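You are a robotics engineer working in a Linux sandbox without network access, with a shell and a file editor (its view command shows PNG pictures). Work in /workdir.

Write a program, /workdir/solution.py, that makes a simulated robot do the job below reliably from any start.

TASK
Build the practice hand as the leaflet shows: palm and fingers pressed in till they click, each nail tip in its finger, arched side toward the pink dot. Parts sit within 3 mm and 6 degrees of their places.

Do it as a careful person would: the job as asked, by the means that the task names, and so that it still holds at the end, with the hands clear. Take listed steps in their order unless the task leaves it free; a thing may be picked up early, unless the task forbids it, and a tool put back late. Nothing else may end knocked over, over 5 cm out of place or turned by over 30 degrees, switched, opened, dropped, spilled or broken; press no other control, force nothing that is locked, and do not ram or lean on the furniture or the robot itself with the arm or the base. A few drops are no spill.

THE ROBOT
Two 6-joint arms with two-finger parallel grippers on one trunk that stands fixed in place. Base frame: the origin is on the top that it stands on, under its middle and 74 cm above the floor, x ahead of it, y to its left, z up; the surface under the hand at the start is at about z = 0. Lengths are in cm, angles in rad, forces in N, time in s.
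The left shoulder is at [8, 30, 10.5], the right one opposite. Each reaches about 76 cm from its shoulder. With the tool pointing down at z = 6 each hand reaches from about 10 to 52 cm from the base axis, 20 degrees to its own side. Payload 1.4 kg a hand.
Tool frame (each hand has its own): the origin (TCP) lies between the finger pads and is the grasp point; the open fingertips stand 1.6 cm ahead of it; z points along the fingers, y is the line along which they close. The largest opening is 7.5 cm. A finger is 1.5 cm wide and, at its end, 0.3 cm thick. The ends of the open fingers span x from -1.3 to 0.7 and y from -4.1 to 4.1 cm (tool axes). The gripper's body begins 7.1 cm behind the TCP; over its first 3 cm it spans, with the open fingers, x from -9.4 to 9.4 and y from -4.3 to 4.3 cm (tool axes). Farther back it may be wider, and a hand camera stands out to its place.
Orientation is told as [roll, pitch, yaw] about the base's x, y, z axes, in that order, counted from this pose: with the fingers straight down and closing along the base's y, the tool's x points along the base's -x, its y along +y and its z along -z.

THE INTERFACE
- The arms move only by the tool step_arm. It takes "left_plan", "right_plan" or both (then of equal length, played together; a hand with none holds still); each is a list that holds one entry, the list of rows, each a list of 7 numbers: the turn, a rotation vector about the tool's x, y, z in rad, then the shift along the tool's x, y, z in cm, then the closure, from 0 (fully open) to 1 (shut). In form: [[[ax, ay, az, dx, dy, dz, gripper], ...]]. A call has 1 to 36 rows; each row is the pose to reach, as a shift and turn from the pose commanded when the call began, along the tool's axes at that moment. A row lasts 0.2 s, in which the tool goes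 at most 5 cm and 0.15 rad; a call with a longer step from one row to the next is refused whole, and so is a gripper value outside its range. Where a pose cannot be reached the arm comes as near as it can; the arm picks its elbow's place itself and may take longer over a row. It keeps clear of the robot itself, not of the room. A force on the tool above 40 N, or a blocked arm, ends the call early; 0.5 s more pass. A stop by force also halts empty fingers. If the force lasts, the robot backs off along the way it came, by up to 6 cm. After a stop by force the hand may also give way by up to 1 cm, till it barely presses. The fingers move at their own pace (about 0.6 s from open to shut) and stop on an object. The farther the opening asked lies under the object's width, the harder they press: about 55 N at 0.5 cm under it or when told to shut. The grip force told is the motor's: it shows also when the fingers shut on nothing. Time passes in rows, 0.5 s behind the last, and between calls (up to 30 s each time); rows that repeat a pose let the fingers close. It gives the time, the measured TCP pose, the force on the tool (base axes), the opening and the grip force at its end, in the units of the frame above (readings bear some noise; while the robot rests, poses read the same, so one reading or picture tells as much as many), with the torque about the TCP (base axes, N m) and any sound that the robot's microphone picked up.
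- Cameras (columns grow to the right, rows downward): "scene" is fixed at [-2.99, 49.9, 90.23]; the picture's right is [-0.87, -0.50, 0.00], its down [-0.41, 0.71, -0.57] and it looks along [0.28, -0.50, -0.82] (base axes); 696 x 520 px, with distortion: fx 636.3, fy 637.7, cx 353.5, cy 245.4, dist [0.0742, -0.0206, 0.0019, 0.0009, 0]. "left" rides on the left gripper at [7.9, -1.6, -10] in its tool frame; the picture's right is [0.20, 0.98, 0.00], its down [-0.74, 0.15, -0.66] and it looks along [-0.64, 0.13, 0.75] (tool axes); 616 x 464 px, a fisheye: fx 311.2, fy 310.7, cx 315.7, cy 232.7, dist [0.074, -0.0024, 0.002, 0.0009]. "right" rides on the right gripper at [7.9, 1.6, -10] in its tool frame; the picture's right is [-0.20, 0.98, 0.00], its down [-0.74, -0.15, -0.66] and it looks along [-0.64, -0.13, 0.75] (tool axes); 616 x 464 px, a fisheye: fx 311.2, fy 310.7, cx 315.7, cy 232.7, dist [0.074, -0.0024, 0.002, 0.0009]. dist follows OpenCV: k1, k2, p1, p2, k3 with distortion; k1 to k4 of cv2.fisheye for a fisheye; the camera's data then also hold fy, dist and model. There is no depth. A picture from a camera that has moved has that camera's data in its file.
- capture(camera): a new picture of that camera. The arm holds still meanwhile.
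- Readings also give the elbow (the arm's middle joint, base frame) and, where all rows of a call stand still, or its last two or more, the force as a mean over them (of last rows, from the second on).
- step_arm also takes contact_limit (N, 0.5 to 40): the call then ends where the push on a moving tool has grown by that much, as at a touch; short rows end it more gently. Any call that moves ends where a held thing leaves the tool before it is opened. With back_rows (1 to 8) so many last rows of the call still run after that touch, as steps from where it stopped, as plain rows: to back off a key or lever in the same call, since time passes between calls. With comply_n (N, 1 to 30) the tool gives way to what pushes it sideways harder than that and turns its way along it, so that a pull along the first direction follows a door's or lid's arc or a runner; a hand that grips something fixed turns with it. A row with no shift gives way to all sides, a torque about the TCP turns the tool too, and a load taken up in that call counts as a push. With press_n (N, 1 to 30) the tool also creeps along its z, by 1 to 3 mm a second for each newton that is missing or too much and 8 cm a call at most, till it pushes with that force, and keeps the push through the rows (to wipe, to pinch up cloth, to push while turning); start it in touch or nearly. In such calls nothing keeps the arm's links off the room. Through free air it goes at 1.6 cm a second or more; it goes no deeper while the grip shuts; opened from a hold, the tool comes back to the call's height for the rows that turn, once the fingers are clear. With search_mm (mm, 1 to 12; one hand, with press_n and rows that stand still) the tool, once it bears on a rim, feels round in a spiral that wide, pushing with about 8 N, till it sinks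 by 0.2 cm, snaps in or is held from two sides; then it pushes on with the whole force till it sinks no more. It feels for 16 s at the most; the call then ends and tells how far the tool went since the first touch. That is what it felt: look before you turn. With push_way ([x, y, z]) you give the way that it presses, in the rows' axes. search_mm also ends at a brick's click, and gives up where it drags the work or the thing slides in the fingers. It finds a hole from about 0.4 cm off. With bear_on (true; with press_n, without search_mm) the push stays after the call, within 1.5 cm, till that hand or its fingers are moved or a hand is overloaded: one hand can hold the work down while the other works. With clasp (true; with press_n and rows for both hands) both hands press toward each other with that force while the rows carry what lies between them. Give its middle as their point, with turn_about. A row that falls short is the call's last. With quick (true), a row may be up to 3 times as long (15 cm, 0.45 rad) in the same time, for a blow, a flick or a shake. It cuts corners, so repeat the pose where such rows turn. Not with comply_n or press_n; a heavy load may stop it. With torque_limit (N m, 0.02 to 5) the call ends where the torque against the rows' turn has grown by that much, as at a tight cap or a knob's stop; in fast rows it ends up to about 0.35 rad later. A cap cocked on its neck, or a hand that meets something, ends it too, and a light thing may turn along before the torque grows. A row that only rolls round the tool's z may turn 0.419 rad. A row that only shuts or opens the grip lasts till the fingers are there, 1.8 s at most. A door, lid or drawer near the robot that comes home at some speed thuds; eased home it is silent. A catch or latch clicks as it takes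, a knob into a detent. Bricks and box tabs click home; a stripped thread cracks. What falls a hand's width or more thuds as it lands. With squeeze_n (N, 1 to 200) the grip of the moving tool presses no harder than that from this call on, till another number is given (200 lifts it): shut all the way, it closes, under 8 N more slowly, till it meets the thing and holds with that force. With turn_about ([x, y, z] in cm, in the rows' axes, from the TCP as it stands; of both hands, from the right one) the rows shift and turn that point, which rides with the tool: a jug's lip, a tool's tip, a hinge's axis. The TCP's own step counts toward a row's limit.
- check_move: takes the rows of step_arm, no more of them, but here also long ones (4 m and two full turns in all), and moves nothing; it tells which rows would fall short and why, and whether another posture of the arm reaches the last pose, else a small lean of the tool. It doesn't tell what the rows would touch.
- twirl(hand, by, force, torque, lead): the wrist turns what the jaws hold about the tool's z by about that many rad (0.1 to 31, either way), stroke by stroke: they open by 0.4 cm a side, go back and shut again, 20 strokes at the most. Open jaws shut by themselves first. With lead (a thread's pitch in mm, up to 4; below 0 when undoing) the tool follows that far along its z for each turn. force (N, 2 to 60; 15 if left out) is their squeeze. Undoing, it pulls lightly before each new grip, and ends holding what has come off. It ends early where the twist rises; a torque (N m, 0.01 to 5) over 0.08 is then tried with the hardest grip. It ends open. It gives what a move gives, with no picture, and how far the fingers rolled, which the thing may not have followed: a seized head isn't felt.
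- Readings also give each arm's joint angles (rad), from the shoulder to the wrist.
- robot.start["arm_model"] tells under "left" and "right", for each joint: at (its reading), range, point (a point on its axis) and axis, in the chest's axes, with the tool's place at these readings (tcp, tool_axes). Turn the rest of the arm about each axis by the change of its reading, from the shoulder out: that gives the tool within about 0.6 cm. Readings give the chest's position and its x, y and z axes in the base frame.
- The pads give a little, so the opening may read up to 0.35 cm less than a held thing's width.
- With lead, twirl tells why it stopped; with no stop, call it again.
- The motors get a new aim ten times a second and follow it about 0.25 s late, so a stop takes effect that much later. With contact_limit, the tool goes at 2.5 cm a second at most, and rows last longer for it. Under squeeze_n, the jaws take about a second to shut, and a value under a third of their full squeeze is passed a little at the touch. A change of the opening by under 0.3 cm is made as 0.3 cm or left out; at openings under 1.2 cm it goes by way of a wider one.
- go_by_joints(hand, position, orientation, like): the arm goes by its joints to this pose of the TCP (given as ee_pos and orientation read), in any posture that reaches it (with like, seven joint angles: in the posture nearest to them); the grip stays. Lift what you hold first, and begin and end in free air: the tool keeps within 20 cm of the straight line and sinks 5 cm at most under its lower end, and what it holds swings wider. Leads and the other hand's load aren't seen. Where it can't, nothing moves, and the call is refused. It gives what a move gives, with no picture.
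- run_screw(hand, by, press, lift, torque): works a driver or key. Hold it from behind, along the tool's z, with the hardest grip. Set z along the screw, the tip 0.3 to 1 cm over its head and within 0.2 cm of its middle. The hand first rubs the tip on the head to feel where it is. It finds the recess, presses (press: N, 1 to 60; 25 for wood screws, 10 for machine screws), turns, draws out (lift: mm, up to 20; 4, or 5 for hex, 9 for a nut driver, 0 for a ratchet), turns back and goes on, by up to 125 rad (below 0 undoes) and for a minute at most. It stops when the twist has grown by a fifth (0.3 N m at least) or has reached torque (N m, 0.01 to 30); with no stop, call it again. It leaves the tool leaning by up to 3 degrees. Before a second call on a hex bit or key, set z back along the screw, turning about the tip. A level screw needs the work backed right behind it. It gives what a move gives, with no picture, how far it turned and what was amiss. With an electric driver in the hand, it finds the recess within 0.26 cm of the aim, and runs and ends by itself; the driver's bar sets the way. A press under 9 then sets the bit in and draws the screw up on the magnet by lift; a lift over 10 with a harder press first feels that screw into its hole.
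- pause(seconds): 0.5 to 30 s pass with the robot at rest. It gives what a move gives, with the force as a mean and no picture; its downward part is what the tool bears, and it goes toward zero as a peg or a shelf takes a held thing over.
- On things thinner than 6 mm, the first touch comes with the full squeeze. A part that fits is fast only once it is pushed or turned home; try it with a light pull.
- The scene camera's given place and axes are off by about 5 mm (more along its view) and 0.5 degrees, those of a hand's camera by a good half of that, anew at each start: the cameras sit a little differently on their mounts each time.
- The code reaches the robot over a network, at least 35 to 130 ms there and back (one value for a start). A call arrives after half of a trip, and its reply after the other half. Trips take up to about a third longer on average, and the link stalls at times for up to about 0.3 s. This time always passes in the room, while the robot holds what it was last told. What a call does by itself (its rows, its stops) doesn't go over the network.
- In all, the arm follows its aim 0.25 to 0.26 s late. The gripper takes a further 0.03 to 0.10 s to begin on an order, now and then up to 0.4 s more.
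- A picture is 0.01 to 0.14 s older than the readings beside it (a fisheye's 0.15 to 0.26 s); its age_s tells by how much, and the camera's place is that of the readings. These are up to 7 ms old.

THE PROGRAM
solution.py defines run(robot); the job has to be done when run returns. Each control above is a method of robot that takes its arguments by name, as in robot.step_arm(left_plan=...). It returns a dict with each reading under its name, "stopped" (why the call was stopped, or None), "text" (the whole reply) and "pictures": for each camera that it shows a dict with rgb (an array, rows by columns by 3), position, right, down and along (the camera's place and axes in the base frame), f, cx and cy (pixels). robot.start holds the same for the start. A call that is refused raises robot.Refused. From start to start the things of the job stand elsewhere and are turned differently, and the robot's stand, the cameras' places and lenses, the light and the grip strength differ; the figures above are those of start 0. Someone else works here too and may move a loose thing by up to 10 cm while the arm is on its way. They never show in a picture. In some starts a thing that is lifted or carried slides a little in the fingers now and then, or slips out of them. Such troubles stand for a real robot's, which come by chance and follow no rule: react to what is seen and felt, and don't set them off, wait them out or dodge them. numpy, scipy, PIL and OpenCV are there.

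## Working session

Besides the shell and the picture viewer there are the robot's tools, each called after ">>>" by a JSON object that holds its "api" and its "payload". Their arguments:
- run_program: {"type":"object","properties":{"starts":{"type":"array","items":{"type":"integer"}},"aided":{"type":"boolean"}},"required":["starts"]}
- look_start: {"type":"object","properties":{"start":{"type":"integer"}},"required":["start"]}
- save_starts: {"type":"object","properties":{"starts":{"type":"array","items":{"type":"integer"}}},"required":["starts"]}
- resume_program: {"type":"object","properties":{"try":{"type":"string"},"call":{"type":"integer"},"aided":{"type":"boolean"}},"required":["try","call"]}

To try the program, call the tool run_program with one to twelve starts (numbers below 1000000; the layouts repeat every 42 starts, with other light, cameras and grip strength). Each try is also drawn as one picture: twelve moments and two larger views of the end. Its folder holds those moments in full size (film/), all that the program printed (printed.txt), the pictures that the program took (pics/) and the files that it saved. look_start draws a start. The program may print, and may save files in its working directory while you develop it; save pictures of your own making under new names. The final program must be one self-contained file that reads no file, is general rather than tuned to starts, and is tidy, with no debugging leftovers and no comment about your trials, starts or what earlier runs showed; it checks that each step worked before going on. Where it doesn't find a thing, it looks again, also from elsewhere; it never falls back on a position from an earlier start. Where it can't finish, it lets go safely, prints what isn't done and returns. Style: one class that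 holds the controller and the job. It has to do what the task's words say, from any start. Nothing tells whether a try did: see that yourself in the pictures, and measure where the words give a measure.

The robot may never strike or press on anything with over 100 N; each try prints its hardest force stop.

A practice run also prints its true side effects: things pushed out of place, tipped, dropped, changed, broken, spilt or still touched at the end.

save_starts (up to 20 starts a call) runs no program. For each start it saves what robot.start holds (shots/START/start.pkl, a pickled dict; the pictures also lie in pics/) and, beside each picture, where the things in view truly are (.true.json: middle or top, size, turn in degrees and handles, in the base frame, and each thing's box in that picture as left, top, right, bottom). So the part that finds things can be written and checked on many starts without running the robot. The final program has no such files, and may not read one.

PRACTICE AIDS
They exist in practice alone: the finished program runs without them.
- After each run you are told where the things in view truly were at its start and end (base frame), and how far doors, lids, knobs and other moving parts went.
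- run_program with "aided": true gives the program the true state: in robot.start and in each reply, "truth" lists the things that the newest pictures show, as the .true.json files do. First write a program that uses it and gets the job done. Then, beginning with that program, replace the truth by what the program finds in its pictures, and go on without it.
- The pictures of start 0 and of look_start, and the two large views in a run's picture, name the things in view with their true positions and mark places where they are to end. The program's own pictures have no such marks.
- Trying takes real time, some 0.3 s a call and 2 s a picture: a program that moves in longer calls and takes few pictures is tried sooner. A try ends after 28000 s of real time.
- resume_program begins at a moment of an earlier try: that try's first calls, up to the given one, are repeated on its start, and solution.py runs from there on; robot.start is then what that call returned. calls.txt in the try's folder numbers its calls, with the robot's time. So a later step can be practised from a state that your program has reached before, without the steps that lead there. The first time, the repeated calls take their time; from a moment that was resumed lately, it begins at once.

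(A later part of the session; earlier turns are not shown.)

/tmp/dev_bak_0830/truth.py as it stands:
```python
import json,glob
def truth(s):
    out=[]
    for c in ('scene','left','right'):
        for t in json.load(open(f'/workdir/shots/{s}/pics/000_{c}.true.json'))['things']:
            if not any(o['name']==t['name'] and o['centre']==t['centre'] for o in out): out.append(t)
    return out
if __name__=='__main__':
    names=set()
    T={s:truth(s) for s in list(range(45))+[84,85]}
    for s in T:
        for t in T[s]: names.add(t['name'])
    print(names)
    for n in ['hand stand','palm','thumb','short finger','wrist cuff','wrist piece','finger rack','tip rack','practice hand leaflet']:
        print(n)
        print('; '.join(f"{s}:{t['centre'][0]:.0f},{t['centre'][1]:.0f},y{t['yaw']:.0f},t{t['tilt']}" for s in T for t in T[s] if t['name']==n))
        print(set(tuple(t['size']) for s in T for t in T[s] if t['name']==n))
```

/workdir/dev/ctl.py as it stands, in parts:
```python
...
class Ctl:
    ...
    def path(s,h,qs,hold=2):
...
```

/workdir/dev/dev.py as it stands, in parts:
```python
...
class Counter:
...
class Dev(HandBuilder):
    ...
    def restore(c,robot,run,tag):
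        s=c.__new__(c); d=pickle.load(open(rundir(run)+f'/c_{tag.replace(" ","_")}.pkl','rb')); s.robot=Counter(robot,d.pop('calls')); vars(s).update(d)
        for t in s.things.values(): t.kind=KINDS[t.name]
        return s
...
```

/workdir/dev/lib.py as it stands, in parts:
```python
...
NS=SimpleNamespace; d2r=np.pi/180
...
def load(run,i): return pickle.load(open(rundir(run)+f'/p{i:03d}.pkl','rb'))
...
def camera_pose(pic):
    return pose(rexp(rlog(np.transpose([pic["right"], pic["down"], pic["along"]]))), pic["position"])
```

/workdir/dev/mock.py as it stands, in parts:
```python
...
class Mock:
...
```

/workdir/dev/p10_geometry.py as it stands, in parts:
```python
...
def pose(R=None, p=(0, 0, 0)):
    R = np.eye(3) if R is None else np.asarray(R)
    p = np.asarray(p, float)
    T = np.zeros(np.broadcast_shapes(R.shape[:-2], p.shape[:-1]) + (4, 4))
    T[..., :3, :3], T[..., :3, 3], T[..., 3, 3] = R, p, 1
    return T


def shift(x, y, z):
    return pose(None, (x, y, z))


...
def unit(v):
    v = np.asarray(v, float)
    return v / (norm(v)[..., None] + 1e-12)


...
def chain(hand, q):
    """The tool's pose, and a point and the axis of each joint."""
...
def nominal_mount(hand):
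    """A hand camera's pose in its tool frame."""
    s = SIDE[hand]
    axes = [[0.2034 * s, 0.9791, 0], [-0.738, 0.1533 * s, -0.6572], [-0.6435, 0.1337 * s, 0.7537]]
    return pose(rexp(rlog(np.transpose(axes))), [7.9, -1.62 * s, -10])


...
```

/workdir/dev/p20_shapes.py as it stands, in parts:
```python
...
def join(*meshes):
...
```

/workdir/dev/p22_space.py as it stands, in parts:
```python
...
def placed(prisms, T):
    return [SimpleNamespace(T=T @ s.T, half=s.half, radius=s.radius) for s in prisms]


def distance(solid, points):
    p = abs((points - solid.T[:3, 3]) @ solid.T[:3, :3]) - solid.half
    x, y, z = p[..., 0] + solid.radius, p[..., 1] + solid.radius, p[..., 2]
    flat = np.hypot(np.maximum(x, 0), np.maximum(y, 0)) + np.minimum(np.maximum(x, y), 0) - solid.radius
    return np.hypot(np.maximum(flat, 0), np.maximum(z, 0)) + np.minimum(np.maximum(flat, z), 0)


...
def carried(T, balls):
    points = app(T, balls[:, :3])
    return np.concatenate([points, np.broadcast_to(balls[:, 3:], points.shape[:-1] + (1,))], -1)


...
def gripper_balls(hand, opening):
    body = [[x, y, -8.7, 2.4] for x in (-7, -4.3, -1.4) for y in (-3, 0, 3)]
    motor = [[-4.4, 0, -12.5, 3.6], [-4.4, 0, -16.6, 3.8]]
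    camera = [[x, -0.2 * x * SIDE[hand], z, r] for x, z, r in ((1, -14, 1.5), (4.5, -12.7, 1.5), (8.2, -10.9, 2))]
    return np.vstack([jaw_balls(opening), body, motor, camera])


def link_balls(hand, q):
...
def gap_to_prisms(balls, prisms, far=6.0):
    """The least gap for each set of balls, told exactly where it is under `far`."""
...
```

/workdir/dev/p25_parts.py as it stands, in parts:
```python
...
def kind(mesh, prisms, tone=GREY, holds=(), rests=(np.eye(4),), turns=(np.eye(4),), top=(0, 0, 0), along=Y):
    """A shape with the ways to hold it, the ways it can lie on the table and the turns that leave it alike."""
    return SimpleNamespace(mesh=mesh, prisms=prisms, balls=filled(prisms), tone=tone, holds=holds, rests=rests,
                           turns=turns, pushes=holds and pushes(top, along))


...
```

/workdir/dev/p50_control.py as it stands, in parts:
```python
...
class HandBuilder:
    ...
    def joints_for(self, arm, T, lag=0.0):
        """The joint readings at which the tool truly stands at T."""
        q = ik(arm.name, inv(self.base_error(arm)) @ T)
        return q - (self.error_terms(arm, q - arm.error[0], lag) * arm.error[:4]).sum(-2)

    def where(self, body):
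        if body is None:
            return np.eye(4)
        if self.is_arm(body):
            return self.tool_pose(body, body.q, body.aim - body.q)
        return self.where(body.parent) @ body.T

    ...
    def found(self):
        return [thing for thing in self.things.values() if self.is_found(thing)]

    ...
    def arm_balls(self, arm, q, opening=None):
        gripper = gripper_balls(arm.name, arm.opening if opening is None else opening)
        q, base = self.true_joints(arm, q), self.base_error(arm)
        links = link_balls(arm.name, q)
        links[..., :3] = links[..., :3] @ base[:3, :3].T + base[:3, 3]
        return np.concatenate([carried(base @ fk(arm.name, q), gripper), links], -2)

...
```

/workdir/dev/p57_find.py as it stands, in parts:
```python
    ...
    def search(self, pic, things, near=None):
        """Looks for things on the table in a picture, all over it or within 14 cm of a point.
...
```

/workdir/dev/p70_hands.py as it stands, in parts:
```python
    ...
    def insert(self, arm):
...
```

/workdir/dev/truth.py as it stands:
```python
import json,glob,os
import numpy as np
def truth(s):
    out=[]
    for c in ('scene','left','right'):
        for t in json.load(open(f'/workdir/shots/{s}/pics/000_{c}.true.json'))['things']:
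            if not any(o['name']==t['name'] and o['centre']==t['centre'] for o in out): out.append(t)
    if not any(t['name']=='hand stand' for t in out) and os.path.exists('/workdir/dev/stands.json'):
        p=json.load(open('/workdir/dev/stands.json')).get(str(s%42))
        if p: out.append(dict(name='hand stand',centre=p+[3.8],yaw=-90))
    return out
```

>>> {"api": "run_program", "payload": {"starts": [27,28,3], "aided": true}}

```text
start 27: the program ran to its end; ended at 252 s after 951 calls; force stops 0; side effects: none; picture: runs/030_start27/film.png
truly, at the start (base frame, cm): wrist cuff middle [37.2, 24.9, 0.5], turned 23.0 degrees; wrist piece middle [17.1, 27.8, 1.5], turned 66.0 degrees; yellow nail tip middle [23.0, -8.4, 2.2], turned -83.0 degrees; purple nail tip middle [24.7, -21.9, 2.2], turned -83.0 degrees; teal nail tip middle [23.5, -11.8, 2.2], turned -83.0 degrees; blue nail tip middle [24.3, -18.5, 2.2], turned -83.0 degrees; red nail tip middle [23.9, -15.2, 2.2], turned -83.0 degrees; palm middle [15.6, 10.0, 1.7], turned -34.0 degrees; long finger middle [39.2, -25.8, 5.3], turned -94.0 degrees; medium finger middle [40.0, -13.2, 4.8], turned -94.0 degrees; medium finger middle [39.4, -21.6, 4.8], turned -94.0 degrees; short finger middle [30.9, -17.5, 0.9], turned -147.0 degrees; thumb middle [35.0, -2.9, 0.9], turned -103.0 degrees; finger rack middle [39.7, -17.4, 0.9], turned -94.0 degrees; practice hand leaflet middle [62.6, -23.4, 13.3], turned -85.0 degrees; hand stand middle [31.0, 10.0, 3.8], turned -90.0 degrees
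truly, at the end (base frame, cm): wrist cuff middle [37.2, 24.9, 0.5], turned 23.0 degrees; wrist piece middle [17.1, 27.8, 1.5], turned 66.0 degrees; yellow nail tip middle [23.0, -8.4, 2.2], turned -83.0 degrees; teal nail tip middle [23.5, -11.8, 2.2], turned -83.0 degrees; red nail tip middle [23.9, -15.2, 2.2], turned -83.0 degrees; palm middle [15.6, 10.0, 1.7], turned -34.0 degrees; long finger middle [39.2, -25.8, 5.3], turned -94.0 degrees; medium finger middle [40.0, -13.2, 4.8], turned -94.0 degrees; medium finger middle [39.4, -21.6, 4.8], turned -94.0 degrees; thumb middle [35.0, -2.9, 0.9], turned -103.0 degrees; finger rack middle [39.7, -17.4, 0.9], turned -94.0 degrees; tip rack middle [23.9, -15.2, 0.7], turned -83.0 degrees; practice hand leaflet middle [62.6, -23.4, 13.3], turned -85.0 degrees; hand stand middle [31.0, 10.0, 3.8], turned -90.0 degrees

start 28: the program ran to its end; ended at 227 s after 951 calls; force stops 0; side effects: none; picture: runs/030_start28/film.png
truly, at the start (base frame, cm): wrist cuff middle [34.8, 11.8, 0.5], turned -140.0 degrees; wrist piece middle [44.9, 18.1, 1.5], turned -97.0 degrees; palm middle [50.3, 0.6, 1.7], turned -170.0 degrees; long finger middle [42.1, -41.3, 5.3], turned -85.0 degrees; medium finger middle [40.9, -28.8, 4.8], turned -85.0 degrees; medium finger middle [41.7, -37.1, 4.8], turned -85.0 degrees; short finger middle [55.3, -32.7, 0.9], turned -48.0 degrees; thumb middle [51.5, -20.7, 0.9], turned -57.0 degrees; finger rack middle [41.3, -32.9, 0.9], turned -85.0 degrees; tip rack middle [18.3, -19.2, 0.7], turned -59.0 degrees; hand stand middle [36.0, -5.0, 3.8], turned -90.0 degrees; practice hand leaflet middle [71.0, -25.2, 13.3], turned -88.0 degrees
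truly, at the end (base frame, cm): wrist cuff middle [34.8, 11.8, 0.5], turned -140.0 degrees; wrist piece middle [44.9, 18.1, 1.5], turned -97.0 degrees; palm middle [50.3, 0.6, 1.7], turned -170.0 degrees; long finger middle [42.1, -41.3, 5.3], turned -85.0 degrees; medium finger middle [40.9, -28.8, 4.8], turned -85.0 degrees; medium finger middle [41.7, -37.1, 4.8], turned -85.0 degrees; short finger middle [55.3, -32.7, 0.9], turned -48.0 degrees; thumb middle [51.5, -20.7, 0.9], turned -57.0 degrees; hand stand middle [36.0, -5.0, 3.8], turned -90.0 degrees; tip rack middle [18.3, -19.2, 0.7], turned -59.0 degrees; finger rack middle [41.3, -32.9, 0.9], turned -85.0 degrees

start 3: the program ran to its end; ended at 357 s after 181 calls; force stops 4, the hardest at 46 N; side effects: none; picture: runs/030_start3/film.png
truly, at the start (base frame, cm): wrist cuff middle [22.5, 25.0, 0.5], turned 179.0 degrees; wrist piece middle [48.0, 8.5, 1.5], turned 176.0 degrees; yellow nail tip middle [30.5, -16.0, 2.2], turned -113.0 degrees; purple nail tip middle [25.3, -28.5, 2.2], turned -113.0 degrees; teal nail tip middle [29.2, -19.1, 2.2], turned -113.0 degrees; blue nail tip middle [26.6, -25.4, 2.2], turned -113.0 degrees; red nail tip middle [27.9, -22.2, 2.2], turned -113.0 degrees; palm middle [45.3, 30.4, 1.7], turned 107.0 degrees; long finger middle [43.1, -28.0, 5.3], turned -79.0 degrees; medium finger middle [40.7, -15.6, 4.8], turned -79.0 degrees; medium finger middle [42.3, -23.9, 4.8], turned -79.0 degrees; short finger middle [46.9, 4.0, 0.9], turned 70.0 degrees; thumb middle [34.7, 24.3, 0.9], turned -87.0 degrees; finger rack middle [41.5, -19.7, 0.9], turned -79.0 degrees; tip rack middle [27.9, -22.2, 0.7], turned -113.0 degrees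; practice hand leaflet middle [60.5, -27.1, 13.3], turned -96.0 degrees
truly, at the end (base frame, cm): wrist cuff middle [22.5, 25.0, 0.5], turned 179.0 degrees; wrist piece middle [48.0, 8.5, 1.5], turned 176.0 degrees; yellow nail tip middle [30.5, -16.0, 2.2], turned -113.0 degrees; purple nail tip middle [25.3, -28.5, 2.2], turned -113.0 degrees; teal nail tip middle [29.2, -19.1, 2.2], turned -113.0 degrees; blue nail tip middle [26.6, -25.4, 2.2], turned -113.0 degrees; red nail tip middle [27.9, -22.2, 2.2], turned -113.0 degrees; palm middle [45.3, 30.4, 1.7], turned 107.0 degrees; long finger middle [43.1, -28.0, 5.3], turned -79.0 degrees; medium finger middle [40.7, -15.6, 4.8], turned -79.0 degrees; medium finger middle [42.3, -23.9, 4.8], turned -79.0 degrees; short finger middle [46.9, 4.0, 0.9], turned 70.0 degrees; thumb middle [34.7, 24.3, 0.9], turned -87.0 degrees; hand stand middle [31.0, 5.0, 3.8], turned -90.0 degrees; tip rack middle [27.9, -22.2, 0.7], turned -113.0 degrees; finger rack middle [41.5, -19.7, 0.9], turned -79.0 degrees
reach 49 left [-0.973  0.738  1.376  0.936 -0.457 -1.636]
reach 33 right [0.643 0.006 2.549 0.082 0.576 1.105]
reach 27 left [-0.625 -0.276  2.522  0.616  0.37  -1.385]
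reach 56 right [ 1.244  0.922  1.056  0.866 -0.486 -1.324]
reach 40 left [-1.392  0.251  2.559 -0.562  0.526  1.178]
reach 30 right [ 0.864 -0.355  2.604  0.422  0.413 -1.585]
reach 51 left [-1.222  0.406  2.153 -0.332  0.167 -1.394]
reach 34 right [ 0.691  0.024  2.254  0.56   0.438 -1.143]
reach 26 left [-0.764 -0.125  2.378  0.644 -0.086 -0.376]
```

```bash
cd /workdir; cut -c1-190 runs/030_start3/log.txt | sed 's/; the commanded pose.*//'; python - <<'EOF'
import pickle,re,collections
D=sum([pickle.load(open(f'/workdir/runs/030_start{n}/col.pkl','rb')) for n in (27,28)],[])
print(len(D)); 
for d in D[:3]: print(d['text'][:700]); print()
EOF
```

```text
reach 49 left [-0.973  0.738  1.376  0.936 -0.457 -1.636]
  f 4 dq [0.    0.022 0.013 0.009 0.048 0.001] 2.1 cm 0.06 rad [-2.2, 1.6, 3.2] None
  f 8 dq [0.    0.044 0.026 0.018 0.095 0.002] 4.1 cm 0.13 rad [-1.0, 1.9, 8.2] None
  f 12 dq [0.    0.066 0.04  0.027 0.143 0.003] 6.2 cm 0.19 rad [0.9, -1.3, 12.4] None
  f 16 dq [0.    0.088 0.053 0.036 0.19  0.004] 8.2 cm 0.26 rad [0.4, 0.1, 15.5] None
  f 20 dq [0.    0.11  0.066 0.045 0.238 0.006] 10.1 cm 0.32 rad [1.5, -0.9, 20.3] None
  f 24 dq [0.    0.132 0.079 0.054 0.286 0.007] 12.0 cm 0.39 rad [-0.6, 0.7, 23.5] None
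  f 28 dq [0.    0.154 0.092 0.064 0.333 0.008] 13.9 cm 0.45 rad [1.9, -2.5, 27.4] None
  f 32 dq [0.    0.176 0.105 0.073 0.381 0.009] 15.8 cm 0.52 rad [0.3, 0.7, 29.3] None
  f 36 dq [0.    0.198 0.119 0.082 0.428 0.01 ] 17.6 cm 0.58 rad [-0.2, 2.1, 4.4] stopped in row 4 (left hand): the arm was blocked (hand on s
  press_n 15 [3.4, 4.5, 14.9] (  0.6   0.7  -0.3|-1.9  2.6  0.8) None {'left_mean force': [2.72, 2.78, 10.9], 'left_still pressing with': 15, 'right_mean force': [-0.04, 0.16, -0.03], "left 
  press_n 30 [4.6, 13.0, 28.3] (  1.5   1.9  -3.3|-5.8  7.9  1.0) None {'left_mean force': [3.42, 10.19, 22.77], 'left_still pressing with': 30, 'right_mean force': [0.25, 0.32, -0.16], "lef
reach 33 right [0.643 0.006 2.549 0.082 0.576 1.105]
  f 4 dq [ 0.     0.013  0.013  0.033 -0.046 -0.011] 1.8 cm 0.07 rad [4.9, -4.0, 5.1] None
  f 8 dq [ 0.     0.027  0.027  0.065 -0.092 -0.023] 3.7 cm 0.14 rad [6.3, -3.3, 8.4] None
  f 12 dq [ 0.     0.04   0.04   0.098 -0.138 -0.034] 5.5 cm 0.21 rad [4.6, -2.9, 11.7] None
  f 16 dq [ 0.     0.054  0.053  0.131 -0.184 -0.046] 7.4 cm 0.29 rad [4.9, -2.6, 16.1] None
  f 20 dq [ 0.     0.067  0.067  0.164 -0.23  -0.057] 9.2 cm 0.36 rad [3.3, -1.8, 17.5] None
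  f 24 dq [ 0.     0.081  0.08   0.196 -0.277 -0.068] 11.1 cm 0.43 rad [3.1, -2.2, 19.8] None
  f 28 dq [ 0.     0.094  0.094  0.229 -0.323 -0.08 ] 12.9 cm 0.51 rad [4.1, 0.5, 23.2] None
  f 32 dq [ 0.     0.108  0.107  0.262 -0.369 -0.091] 14.7 cm 0.58 rad [4.4, 0.0, 27.6] None
  f 36 dq [ 0.     0.121  0.12   0.294 -0.415 -0.102] 16.5 cm 0.65 rad [3.8, 2.4, 30.0] None
  press_n 15 [-0.6, -9.1, 16.1] (  3.9   9.5  -1.1| 5.4  1.0  1.6) None {'left_mean force': [0.63, -0.42, 1.85], 'right_mean force': [-0.86, -8.22, 12.86], 'right_still pressing with': 15, "
  press_n 30 [-1.6, -2.6, 3.7] (  5.3  12.2   0.2| 9.9  1.2  2.6) stopped in row 7 (right hand): the force on the tool passed its limit at 44 N (the readings are from after the stop); the co
reach 27 left [-0.625 -0.276  2.522  0.616  0.37  -1.385]
  f 4 dq [ 0.     0.011  0.015  0.026 -0.01   0.004] 1.5 cm 0.05 rad [-0.6, 5.4, 2.1] None
  f 8 dq [ 0.     0.022  0.029  0.051 -0.019  0.007] 2.9 cm 0.11 rad [1.8, 2.4, 5.4] None
  f 12 dq [ 0.     0.033  0.044  0.077 -0.029  0.011] 4.4 cm 0.16 rad [4.2, 2.4, 8.1] None
  f 16 dq [ 0.     0.044  0.059  0.102 -0.039  0.015] 5.8 cm 0.21 rad [3.0, 4.3, 13.2] None
  f 20 dq [ 0.     0.055  0.073  0.128 -0.048  0.018] 7.3 cm 0.27 rad [3.9, 3.2, 14.1] None
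  f 24 dq [ 0.     0.066  0.088  0.153 -0.058  0.022] 8.7 cm 0.32 rad [5.7, 2.6, 15.3] None
  f 28 dq [ 0.     0.077  0.102  0.179 -0.068  0.026] 10.1 cm 0.37 rad [5.0, 2.1, 20.1] None
  f 32 dq [ 0.     0.088  0.117  0.204 -0.077  0.029] 11.4 cm 0.43 rad [6.2, 3.7, 22.7] None
  f 36 dq [ 0.     0.099  0.132  0.23  -0.087  0.033] 12.8 cm 0.48 rad [5.1, 2.9, 27.0] None
  press_n 15 [-5.1, -0.1, 17.1] (  0.1  -1.3   2.1| 0.1 -0.3 -0.6) None {'left_mean force': [-4.83, -1.05, 16.02], 'left_still pressing with': 15, 'right_mean force': [0.59, 0.75, -2.47], "l
  press_n 30 [-8.7, 2.6, 31.2] ( -0.8  -0.7  -0.8| 0.3 -0.2 -1.2) None {'left_mean force': [-9.79, 1.98, 29.88], 'left_still pressing with': 30, 'right_mean force': [0.57, 0.61, -2.14], "lef
reach 56 right [ 1.244  0.922  1.056  0.866 -0.486 -1.324]
  f 4 dq [0.    0.026 0.015 0.021 0.047 0.007] 2.6 cm 0.08 rad [0.6, 3.8, 5.5] None
  f 8 dq [0.    0.051 0.03  0.042 0.094 0.014] 5.1 cm 0.15 rad [1.1, 6.5, 10.8] None
  f 12 dq [0.    0.077 0.045 0.063 0.14  0.021] 7.7 cm 0.23 rad [-0.6, 0.6, 11.5] None
  f 16 dq [0.    0.102 0.06  0.084 0.187 0.028] 10.1 cm 0.30 rad [-0.8, 2.4, 15.3] None
  f 20 dq [0.    0.128 0.075 0.105 0.234 0.035] 12.6 cm 0.38 rad [-1.6, -3.1, 17.5] None
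  f 24 dq [0.    0.154 0.09  0.126 0.281 0.042] 15.0 cm 0.45 rad [-0.7, 2.6, 22.7] None
  f 28 dq [0.    0.179 0.105 0.147 0.328 0.049] 17.3 cm 0.53 rad [-1.2, 3.9, 4.0] stopped in row 4 (right hand): the arm was blocked (hand on 
  press_n 15 [-5.7, 2.4, 13.5] ( -2.2   0.0   0.0| 0.1 -3.9 -0.1) None {'left_mean force': [0.14, -0.4, -0.01], 'right_mean force': [-3.24, 5.53, 9.91], 'right_still pressing with': 15, "rig
  press_n 30 [-12.9, -8.9, 27.9] ( -5.0   0.2  -3.9|-0.8 -9.2 -0.5) None {'left_mean force': [0.2, -0.26, 0.04], 'right_mean force': [-10.08, -3.33, 20.7], 'right_still pressing with': 30, "
reach 40 left [-1.392  0.251  2.559 -0.562  0.526  1.178]
  f 4 dq [ 0.     0.018  0.014  0.061 -0.032 -0.015] 2.6 cm 0.09 rad [-5.7, 1.8, 6.4] None
  f 8 dq [ 0.     0.036  0.029  0.123 -0.063 -0.03 ] 5.1 cm 0.19 rad [-6.5, 1.2, 10.8] None
  f 12 dq [ 0.     0.053  0.043  0.184 -0.095 -0.044] 7.7 cm 0.28 rad [-6.7, 2.5, 14.2] None
  f 16 dq [ 0.     0.071  0.058  0.245 -0.127 -0.059] 10.3 cm 0.37 rad [-7.1, 2.5, 17.5] None
  f 20 dq [ 0.     0.089  0.072  0.307 -0.158 -0.074] 12.9 cm 0.47 rad [-7.3, 2.5, 19.9] None
  f 24 dq [ 0.     0.107  0.087  0.368 -0.19  -0.089] 15.4 cm 0.56 rad [-6.0, 1.6, 22.1] None
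  f 28 dq [ 0.     0.124  0.101  0.429 -0.222 -0.104] 17.9 cm 0.66 rad [-0.9, 2.4, 5.0] stopped in row 4 (left hand): the arm was blocked (hand on s
  press_n 15 [-5.0, 7.3, 14.7] (  6.4 -15.1  -2.5|-8.9 -3.6  2.6) None {'left_mean force': [-4.7, 5.25, 11.2], 'left_still pressing with': 15, 'right_mean force': [0.08, 0.47, -0.11], "left 
  press_n 30 [-11.2, 13.9, 30.4] ( 11.0 -22.4   1.6|-15.4 -9.2  3.6) None {'left_mean force': [-8.87, 11.8, 26.65], 'left_still pressing with': 30, 'right_mean force': [0.27, 0.37, 0.1], "le
reach 30 right [ 0.864 -0.355  2.604  0.422  0.413 -1.585]
  f 4 dq [ 0.     0.013  0.017  0.047 -0.012  0.008] 2.2 cm 0.08 rad [-0.3, -0.1, 2.9] None
  f 8 dq [ 0.     0.025  0.035  0.094 -0.023  0.016] 4.5 cm 0.16 rad [0.9, 0.8, 5.8] None
  f 12 dq [ 0.     0.038  0.052  0.141 -0.035  0.024] 6.6 cm 0.24 rad [-0.5, 1.4, 9.4] None
  f 16 dq [ 0.     0.051  0.069  0.188 -0.046  0.032] 8.8 cm 0.32 rad [1.5, 2.7, 14.0] None
  f 20 dq [ 0.     0.064  0.086  0.235 -0.058  0.04 ] 10.9 cm 0.41 rad [-1.6, 3.5, 16.7] None
  f 24 dq [ 0.     0.076  0.104  0.282 -0.069  0.048] 13.0 cm 0.49 rad [-1.5, 4.7, 19.5] None
  f 28 dq [ 0.     0.089  0.121  0.329 -0.081  0.057] 15.1 cm 0.57 rad [-2.0, 3.7, 23.9] None
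  f 32 dq [ 0.     0.102  0.138  0.376 -0.093  0.065] 17.1 cm 0.65 rad [-2.3, 4.8, 25.3] None
  press_n 15 [-3.3, -6.4, 16.0] (  0.3  -0.9  -1.2| 0.4 -0.0 -0.4) None {'left_mean force': [0.1, -0.21, 0.0], 'right_mean force': [-3.8, -5.59, 15.76], 'right_still pressing with': 15, "rig
  press_n 30 [-1.8, -3.6, 6.0] (  0.1  -0.4  -0.4| 1.2  0.4 -0.8) stopped in row 5 (right hand): the force on the tool passed its limit at 44 N (the readings are from after the stop); the co
reach 51 left [-1.222  0.406  2.153 -0.332  0.167 -1.394]
  f 4 dq [0.    0.025 0.019 0.08  0.003 0.013] 4.0 cm 0.13 rad [0.0, -2.4, 5.9] None
  f 8 dq [0.    0.049 0.039 0.161 0.006 0.027] 8.0 cm 0.25 rad [-0.5, -2.7, 8.8] None
  f 12 dq [0.    0.074 0.058 0.241 0.009 0.04 ] 11.9 cm 0.38 rad [-0.2, 1.9, 2.0] stopped in row 4 (left hand): the arm was blocked (hand on s
  press_n 15 [-0.1, 5.1, 9.4] (  6.2 -17.9  -0.4|-6.0 -2.2  0.1) None {'left_mean force': [-2.18, 8.81, 9.99], 'left_still pressing with': 15, 'right_mean force': [-0.04, 0.3, -0.3], "left j
  press_n 30 [-0.1, -0.2, -0.5] ( 11.1 -32.0   2.2|-13.5 -3.9  0.6) stopped in row 8 (left hand): the force on the tool passed its limit at 40 N (the readings are from after the stop); the c
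reach 34 right [ 0.691  0.024  2.254  0.56   0.438 -1.143]
  f 4 dq [ 0.     0.015  0.014  0.024 -0.016  0.002] 1.5 cm 0.06 rad [1.6, 0.1, 9.8] None
  f 8 dq [ 0.     0.029  0.028  0.047 -0.031  0.004] 3.1 cm 0.11 rad [0.6, 0.1, 13.1] None
  f 12 dq [ 0.     0.044  0.043  0.071 -0.047  0.006] 4.6 cm 0.17 rad [0.8, -1.7, 16.7] None
  f 16 dq [ 0.     0.058  0.057  0.094 -0.062  0.007] 6.1 cm 0.22 rad [0.8, -0.4, 21.2] None
  f 20 dq [ 0.     0.073  0.071  0.118 -0.078  0.009] 7.6 cm 0.28 rad [0.1, -0.2, 22.5] None
  f 24 dq [ 0.     0.087  0.085  0.141 -0.093  0.011] 9.0 cm 0.33 rad [0.8, 0.0, 26.0] None
  f 28 dq [ 0.     0.102  0.099  0.165 -0.109  0.013] 10.5 cm 0.39 rad [0.7, 1.0, 28.5] None
  f 32 dq [ 0.     0.116  0.114  0.188 -0.124  0.015] 11.9 cm 0.44 rad [-0.3, 2.7, 31.2] None
  f 36 dq [ 0.     0.131  0.128  0.212 -0.14   0.017] 13.2 cm 0.50 rad [-0.3, 0.7, 37.0] None
  press_n 15 [-1.7, -2.5, 17.0] (  0.6  -0.0   3.4| 0.3 -0.3 -0.4) None {'left_mean force': [0.23, -0.77, -1.95], 'right_mean force': [-1.29, -4.24, 15.72], 'right_still pressing with': 15, 
  press_n 30 [-3.6, -9.3, 31.7] ( -0.3  -0.6  -0.9| 1.0  0.3 -1.1) None {'left_mean force': [0.27, -0.88, -1.95], 'right_mean force': [-2.78, -7.55, 28.72], 'right_still pressing with': 30, 
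reach 26 left [-0.764 -0.125  2.378  0.644 -0.086 -0.376]
  f 4 dq [0.    0.011 0.012 0.009 0.012 0.003] 1.0 cm 0.03 rad [-0.6, 1.5, 5.1] None
  f 8 dq [0.    0.022 0.025 0.017 0.025 0.006] 1.9 cm 0.07 rad [1.8, -0.1, 8.6] None
  f 12 dq [0.    0.033 0.037 0.026 0.037 0.009] 2.9 cm 0.10 rad [0.8, 0.1, 11.9] None
  f 16 dq [0.    0.043 0.05  0.035 0.049 0.012] 3.8 cm 0.14 rad [0.3, 1.3, 14.3] None
  f 20 dq [0.    0.054 0.062 0.043 0.062 0.015] 4.8 cm 0.17 rad [2.6, -0.4, 18.4] None
  f 24 dq [0.    0.065 0.075 0.052 0.074 0.018] 5.7 cm 0.21 rad [1.5, 0.0, 21.6] None
  f 28 dq [0.    0.076 0.087 0.061 0.086 0.021] 6.6 cm 0.24 rad [2.0, -1.6, 24.1] None
  f 32 dq [0.    0.087 0.1   0.069 0.099 0.024] 7.5 cm 0.27 rad [2.0, -1.4, 26.9] None
  f 36 dq [0.    0.098 0.112 0.078 0.111 0.026] 8.5 cm 0.31 rad [1.2, -1.4, 30.4] None
  press_n 15 [1.1, 3.4, 16.8] ( -0.4  -0.0   0.3|-0.0 -0.1 -0.1) None {'left_mean force': [0.9, 3.64, 15.52], 'left_still pressing with': 15, 'right_mean force': [1.1, 0.3, -1.23], "left joi
  press_n 30 [-0.6, 6.0, 30.3] ( -1.5   1.2  -3.2| 0.2  0.3  0.0) None {'left_mean force': [-0.51, 5.54, 28.86], 'left_still pressing with': 30, 'right_mean force': [0.9, 0.32, -0.92], "left
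1800
left hand would fall short: row 27, 28, 29, 30, 31, 32, 33, 34, 35, 36 (row 27: the arm would meet the robot's body; short by 0.7 cm and 0.017 rad; no clear posture reaches the last pose from here; it does with the tool turned by [0.192, -0.087, 0.157] rad about the base axes)

left hand would fall short: row 32, 33, 34, 35, 36 (row 32: the arm would meet the robot's body; short by 0.7 cm and 0.07 rad; no clear posture reaches the last pose from here; it does with the tool turned by [0.192, -0.052, 0.175] rad about the base axes)

left hand would fall short: row 28, 29, 30, 31, 32, 33, 34, 35, 36 (row 28: the arm would meet the robot's body; short by 0.3 cm and 0.0 rad; no clear posture reaches the last pose from here; it does with the tool turned by [0.035, 0.087, -0.244] rad about the base axes)
```

```bash
cd /workdir/dev; cat > c2.py <<'EOF'
from dev import *
import re,collections
D=sum([pickle.load(open(f'/workdir/runs/030_start{n}/col.pkl','rb')) for n in (27,28)],[])
def balls(h,q): return np.concatenate([carried(fk(h,q),gripper_balls(h,7.5)),link_balls(h,q)],-2)
J=JAW_BALLS
names=['jaw']*J+['body']*9+['motor0','motor1','stalk0','stalk1','cam']+['up%d'%i for i in range(6)]+['fore%d'%i for i in range(6)]+['w5','w4']
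S=[]
for d in D:
    m=re.search(r'\(row (\d+): ([^;]*);(?: short by ([\d.]+))?',d['text'])
    why=m.group(2) if m else 'free'; k=int(m.group(1))-1 if m else 35
    S.append(NS(h=d['hand'],why=why,k=k,q=d['rows'][k],prev=d['rows'][max(k-1,0)],o=d['other'],rows=d['rows']))
if __name__=='__main__':
  print(collections.Counter((x.why[:40],x.k<10) for x in S))
  R=collections.defaultdict(list)
  for x in S:
    if 'meet' not in x.why and x.why!='free': continue
    if x.k<10: continue
    B=balls(x.h,x.q); O=balls(OTHER[x.h],x.o)
    G=cdist(B[:,:3],O[:,:3])-B[:,3:]-O[:,3]; i,j=np.unravel_index(G.argmin(),G.shape)
    F=np.array([distance(f,B[:,:3])-B[:,3] for f in FIXTURES[:4]]); F[:,-14:-10]=99; a,b=np.unravel_index(F.argmin(),F.shape)
    W=cdist(B[:-14,:3],B[-14:-9,:3])-B[:-14,3:]-B[-14:-9,3]; c,e=np.unravel_index(W.argmin(),W.shape)
    if 'other arm' in x.why: R['arm '+'-'.join(sorted([names[i],names[j]]))].append(G.min())
    elif F.min()<W.min(): R[x.why[-8:]+f' fix{a} '+names[b]].append(F.min())
    else: R[x.why[-8:]+' own '+names[c]+' up%d'%e].append(W.min())
  for k in sorted(R):
    if len(R[k])>3: print('%-28s %3d'%(k,len(R[k])),np.round(np.percentile(R[k],[0,50,90,100]),1))
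EOF
python c2.py
```

```text
Counter({('the arm would meet the other arm', False): 1225, ("the arm would meet the robot's body", False): 385, ('free', False): 175, ('joint 4 at its end (1 is at the shoulder', True): 6, ('joint 6 at its end (1 is at the shoulder', False): 4, ('joint 6 at its end (1 is at the shoulder', True): 2, ("the arm can't take that pose from this p", True): 1, ('joint 5 at its end (1 is at the shoulder', True): 1, ('joint 3, 4 at its end (1 is at the shoul', False): 1})
arm body-body                 42 [-3.3 -2.6 -1.   0.1]
arm body-cam                  39 [-3.5 -2.1 -0.8  0.6]
arm body-fore5                 4 [-0.5 -0.1  0.4  0.5]
arm body-jaw                 162 [-3.4 -2.2 -1.   0.4]
arm body-stalk0                6 [-2.6 -1.6 -0.6 -0.2]
arm body-stalk1               10 [-3.3 -2.6 -0.5 -0.4]
arm body-w5                   16 [-2.3 -0.7  1.4  1.7]
arm cam-jaw                   31 [-2.7 -1.3 -0.4  0.5]
arm cam-motor0                16 [-3.6 -1.9 -0.6 -0.2]
arm cam-motor1                10 [-2.  -0.9  0.9  1.1]
arm cam-stalk1                 4 [-1.8 -1.1 -0.3 -0.1]
arm cam-up0                   14 [-3.7 -1.3 -0.6 -0.6]
arm cam-up1                    5 [-1.1 -0.8 -0.7 -0.7]
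arm cam-up2                    6 [-1.4 -1.2 -0.4 -0.4]
arm cam-w4                     6 [-1.2 -0.8 -0.5 -0.3]
arm cam-w5                    31 [-3.3 -1.5 -0.6 -0.5]
arm fore0-jaw                  5 [2.4 4.2 4.6 4.6]
arm fore1-jaw                 20 [-0.4  2.1  4.2  4.6]
arm fore2-jaw                 28 [-1.3  0.6  2.4  3.2]
arm fore3-jaw                 29 [-1.8  0.3  1.7  2.8]
arm fore3-w5                   5 [-0.6  0.1  0.7  0.9]
arm fore4-jaw                 17 [-1.4  0.2  0.7  0.9]
arm fore4-w5                   9 [-0.1  0.3  1.1  1.1]
arm fore5-jaw                 82 [-1.   0.8  1.4  2.2]
arm fore5-w5                  13 [-0.3  0.9  1.3  1.5]
arm jaw-jaw                   24 [-1.6 -1.   0.1  0.9]
arm jaw-motor0                73 [-3.5 -1.9 -0.5  0.4]
arm jaw-motor1                96 [-1.7 -0.3  0.4  2. ]
arm jaw-stalk0                17 [-1.9 -1.   0.1  0.3]
arm jaw-stalk1                15 [-2.3 -1.1  0.4  0.7]
arm jaw-up0                   33 [-2.  -0.9 -0.   0.9]
arm jaw-up1                   23 [-1.6 -0.4 -0.1  0.1]
arm jaw-up2                   10 [-1.7 -0.6  0.3  0.3]
arm jaw-up3                   19 [-0.7 -0.1  0.6  1.5]
arm jaw-up4                   20 [-1.2  0.4  1.3  2. ]
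arm jaw-up5                   27 [-0.6  1.3  3.9  5. ]
arm jaw-w4                    12 [-0.6 -0.2  0.9  1.1]
arm jaw-w5                   161 [-2.3  0.2  1.2  1.9]
arm motor1-up4                 4 [-0.9 -0.7 -0.4 -0.3]
arm motor1-w5                 10 [-1.3  0.1  0.4  0.4]
arm up5-w5                     5 [0.3 0.8 3.1 3.5]
arm w5-w5                      8 [-1.5  0.2  0.4  0.6]
free fix0 cam                 23 [-0.1 18.2 21.1 21.6]
free fix0 fore5               11 [15.2 16.6 20.3 20.3]
free fix0 jaw                  6 [12.3 16.6 17.9 18.3]
free fix1 cam                 15 [ 7.4 14.4 19.9 21.5]
free fix1 fore2                5 [17.2 18.7 20.5 20.9]
free fix1 fore3               11 [10.3 18.9 22.8 23.9]
free fix1 fore4                9 [15.5 18.7 21.2 22.5]
free fix1 fore5               15 [ 9.7 16.5 19.6 22. ]
free fix1 jaw                  5 [13.9 16.7 18.3 18.7]
free fix1 up4                 14 [19.9 23.4 24.2 24.8]
free fix1 up5                 40 [15.2 20.2 22.6 23.1]
free own cam up4               6 [11.1 15.9 19.7 20. ]
t's body fix0 body             4 [-2.2 -1.9 -1.4 -1.3]
t's body fix0 cam              8 [-2.6 -1.4  0.1  0.3]
t's body fix0 jaw             33 [-2.5 -1.1  0.1  2.1]
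t's body fix1 body            12 [-2.1 -1.4  0.2  0.3]
t's body fix1 cam             41 [-1.8 -0.7 -0.2  0.1]
t's body fix1 fore4            5 [-1.  -0.7 -0.3 -0.1]
t's body fix1 fore5           25 [-1.   0.2  0.5  0.8]
t's body fix1 jaw             32 [-1.5 -0.2  0.5  2.7]
t's body fix1 motor1          54 [-2.3 -0.8 -0.   0.6]
t's body fix1 stalk0           4 [-3.5 -3.2 -2.4 -2.1]
t's body fix1 stalk1           4 [-2.5 -1.6 -1.  -0.9]
t's body fix1 w5              30 [-2.5 -1.4 -0.7 -0.4]
t's body fix3 jaw              4 [0.3 1.7 2.3 2.5]
t's body own body up0          5 [-2.1 -1.4 -1.  -0.8]
t's body own cam up0          48 [-1.8 -1.1 -0.7  1.2]
t's body own cam up1          27 [-1.8 -0.7 -0.2  0.6]
t's body own jaw up0          36 [-1.5 -0.8  0.9  1.9]
```

```bash
cd /workdir/dev; cat > c3.py <<'EOF'
from c2 import *
P=[]
for x in S:
    if 'other arm' not in x.why or x.k<10: continue
    B=balls(x.h,x.q); O=balls(OTHER[x.h],x.o)
    G=cdist(B[:,:3],O[:,:3])-B[:,3:]-O[:,3]; i,j=np.unravel_index(G.argmin(),G.shape)
    for (h,q,a,pt) in ((x.h,x.q,i,O[j]),(OTHER[x.h],x.o,j,B[i])):
        if names[a][:2] in('fo','up') and pt[3]<1.2:
            _,p,ax=chain(h,q); al=unit(p[3]-p[2]); T=pose(np.c_[al,ax[2],np.cross(al,ax[2])],p[2])
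            P.append([*app(inv(T),pt[:3]),pt[3],G.min(),a-len(names)+14,q[2]])
P=np.array(P); P=P[P[:,5]>=5]; P=P[np.argsort(P[:,0])]
im=np.full((800,1200,3),255,np.uint8)
_,p,ax=chain('left',np.array([0,0,1.5,0,0,0.])); al=unit(p[3]-p[2]); T=pose(np.c_[al,ax[2],np.cross(al,ax[2])],p[2]); L=carried(inv(T),link_balls('left',np.array([0,0,1.5,0,0,0.])))
for v,(a,b,ox,oy) in enumerate(((0,2,250,250),(0,1,250,620),(1,2,1000,250))):
    for c in L[4:]: cv2.circle(im,(int(ox+c[a]*15),int(oy-c[b]*15)),int(c[3]*15),(200,200,200),1)
    for r in P: cv2.circle(im,(int(ox+r[a]*15),int(oy-r[b]*15)),4,(0,0,255) if r[4]>2 else (0,160,255) if r[4]>1 else (0,160,0),-1)
cv2.imwrite('/workdir/out/a.png',im)
EOF
python c3.py
```

```text
(no output)
```

View /workdir/out/a.png

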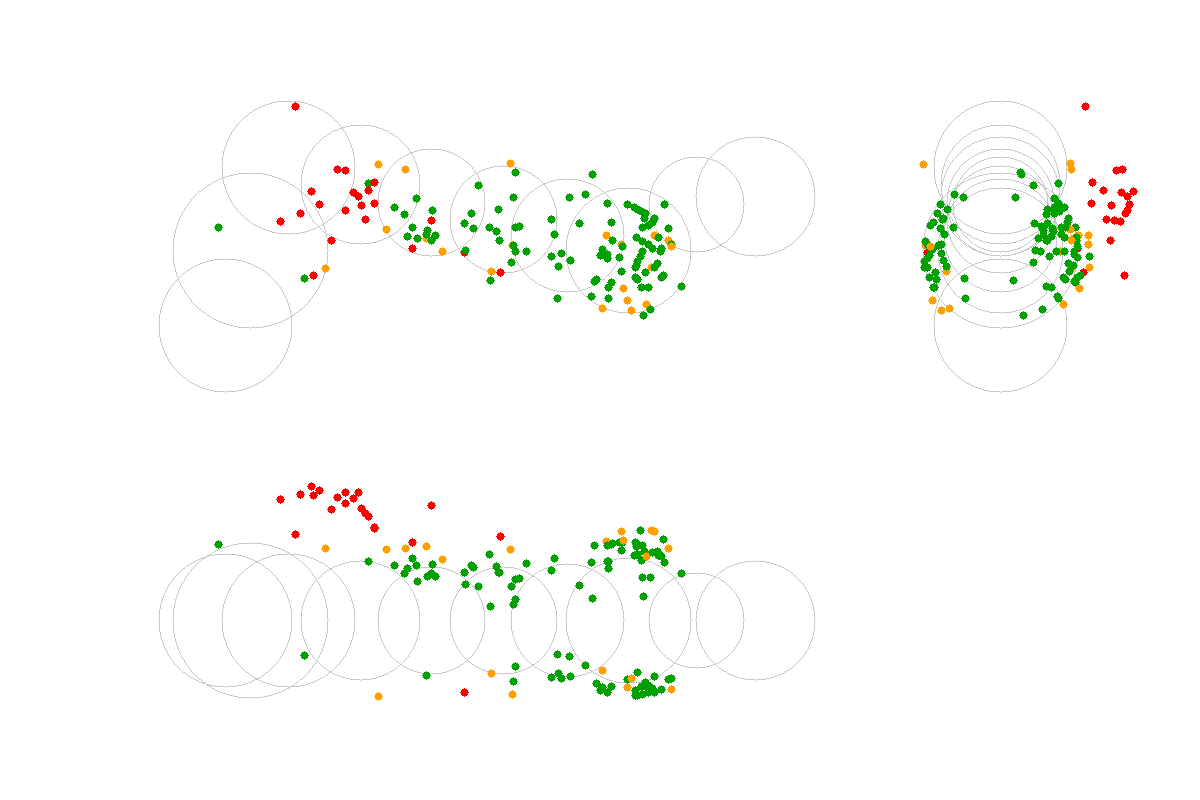

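```bash
cd /workdir/dev; cat > /tmp/c.py <<'EOF'
import sys; sys.path.insert(0,'/workdir/dev')
from dev import *
from mock import Mock
import json
s=Dev.restore(Mock(4),'029_start4','thumb')
fs=sorted(glob.glob('/workdir/runs/029_start4/pics/*.json'))[3:]
calls=[int(l.split()[0]) for l in open('/workdir/runs/029_start4/calls.txt') if 'capture' in l]
F=dict(zip(calls,fs))
for c in calls:
  if 550<c<700 and 'left' in F[c]:
    j=json.load(open(F[c])); h='left'; arm=s.arms[h]
    arm.q=arm.aim=ik(h,camera_pose(j)@inv(nominal_mount(h)))
    for adv in (0,4):
        q=s.joints_for(arm,s.where(arm)@shift(0,0,adv)); B=s.arm_balls(arm,q)[-14:]
        print(c,adv,q,'tcp',s.where(arm)[:3,3],sorted([(round(float(gap_to_prisms(B,placed(t.kind.prisms,s.where(t)),20)),1),t.name) for t in s.found()])[:2], 'wall',gap_to_prisms(B,s.unseen,20),B[-3:,:3].ravel())
EOF
python /tmp/c.py; sed -n 262,284p ../runs/029_start4/log.txt | cut -c1-150
```

```text
556 0 [-1.11   0.147  1.657 -0.503  0.583 -0.151] tcp [ 36.665 -14.281  38.833] [(19.0, 'middle finger'), (19.0, 'ring finger')] wall 20 [19.171  1.477 36.637 21.457 -3.513 44.045 20.136 -0.702 41.537]
556 4 [-1.057  0.274  1.459 -0.423  0.532 -0.168] tcp [ 36.665 -14.281  38.833] [(18.0, 'middle finger'), (18.0, 'ring finger')] wall 20 [22.201 -0.58  37.701 24.78  -5.494 45.063 23.301 -2.739 42.581]
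582 0 [-0.529  0.421  1.932 -1.358 -0.413 -0.735] tcp [47.566 -5.782 31.062] [(0.0, 'index finger'), (1.0, 'middle finger')] wall 20 [35.42  12.215 21.65  37.893 10.641 30.392 36.037 11.784 27.047]
582 4 [-0.565  0.484  1.739 -1.22  -0.383 -0.713] tcp [47.566 -5.782 31.062] [(0.0, 'index finger'), (0.0, 'middle finger')] wall 20 [37.271  9.497 23.783 39.746  7.788 32.499 37.909  9.015 29.173]
596 0 [-0.599  0.432  1.8   -0.829 -0.459 -0.951] tcp [ 46.748 -11.324  25.466] [(0.0, 'index finger'), (0.0, 'middle finger')] wall 20 [35.467  9.179 24.175 40.494  5.597 31.024 37.77   7.516 28.825]
596 4 [-0.636  0.547  1.592 -0.733 -0.422 -0.944] tcp [ 46.748 -11.324  25.466] [(0.0, 'index finger'), (0.0, 'middle finger')] wall 20 [37.509  5.942 24.888 42.417  2.158 31.714 39.76   4.183 29.527]
611 0 [-0.506  0.475  2.058 -1.506 -0.404 -0.975] tcp [46.642 -4.426 26.704] [(0.0, 'index finger'), (0.0, 'thumb')] wall 20 [34.615 13.618 17.386 37.361 11.97  26.032 35.389 13.12  22.756]
611 4 [-0.543  0.52   1.88  -1.366 -0.373 -0.954] tcp [46.642 -4.426 26.704] [(-2.0, 'index finger'), (0.0, 'middle finger')] wall 20 [36.617 10.939 19.43  39.358  9.151 28.05  37.408 10.387 24.793]
634 0 [-0.804  0.456  1.985 -1.446 -0.153 -0.104] tcp [ 42.346 -12.911  29.158] [(2.0, 'middle finger'), (2.0, 'ring finger')] wall 20 [29.213  5.078 19.286 31.16   2.84  28.016 29.687  4.464 24.68 ]
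634 4 [-0.818  0.514  1.786 -1.304 -0.142 -0.097] tcp [ 42.346 -12.911  29.158] [(1.0, 'middle finger'), (1.0, 'ring finger')] wall 20 [31.054  2.344 21.533 32.977  0.07  30.259 31.524  1.718 26.925]
658 0 [-0.543  0.557  1.556 -1.044 -0.981 -0.351] tcp [ 45.611 -11.773  29.575] [(1.0, 'index finger'), (1.0, 'middle finger')] wall 20 [39.955  8.79  25.408 42.951  6.845 33.909 40.905  8.14  30.734]
658 4 [-0.611  0.615  1.405 -0.906 -0.921 -0.296] tcp [ 45.611 -11.773  29.575] [(1.0, 'middle finger'), (2.0, 'ring finger')] wall 20 [39.957  5.402 26.805 43.124  3.028 35.132 41.055  4.544 32.072]
683 0 [-0.505  0.21   2.156 -1.099 -0.641 -0.815] tcp [41.501 -4.481 26.285] [(5.0, 'index finger'), (6.0, 'middle finger')] wall 20 [31.061 15.588 23.148 35.526 12.99  30.784 32.928 14.481 28.146]
683 4 [-0.565  0.292  1.996 -1.008 -0.583 -0.793] tcp [41.501 -4.481 26.285] [(2.0, 'index finger'), (3.0, 'middle finger')] wall 20 [32.725 12.397 24.282 37.108  9.47  31.847 34.576 11.138 29.25 ]
   close_in miss 2.2 [ 4.467 -1.373 -8.968]
   close_in miss 2.2 [ 4.424 -1.563 -8.704]
   close_in miss 0 [  3.899  -3.361 -30.806]
   close_in miss 0 [  4.003  -2.23  -29.107]
   close_in miss 0 [  4.174   1.825 -25.023]
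   close_in miss 0 [  7.186   1.504 -22.75 ]
   close_in miss 0 [  9.25    2.308 -21.777]
short finger: the jaws don't get to the short finger
handover
      look 90 short  q0.53 try5 strain 6 r:shor55/173
      ! 584 step_arm None {'the left forearm leant on something, up to 17 N': ''}
      ! 585 pause None {'the left forearm leant on something, up to 17 N': ''}
      look 91 short  q0.49 try5 strain 11 l:shor47/142 r:shor52/172
      ! 588 step_arm None {'the left forearm leant on something, up to 19 N': ''}
      ! 589 pause None {'the left forearm leant on something, up to 14 N': ''}
   close_in miss 2.2 [-38.336  -7.351   9.032]
      ! 590 step_arm None {'the left forearm leant on something, up to 43 N': ''}
      ! 591 pause None {'the left forearm leant on something, up to 26 N': ''}
   close_in miss 2.2 [-57.229  -5.899   6.671]
      ! 592 step_arm stopped in row 20 (left hand): the arm was blocked (forearm on something outside); the commanded pose is now the measured one {'t
short finger: the left arm didn't get all the way
handover
      ! 593 step_arm None {'the left forearm leant on something, up to 8 N': ''}
```

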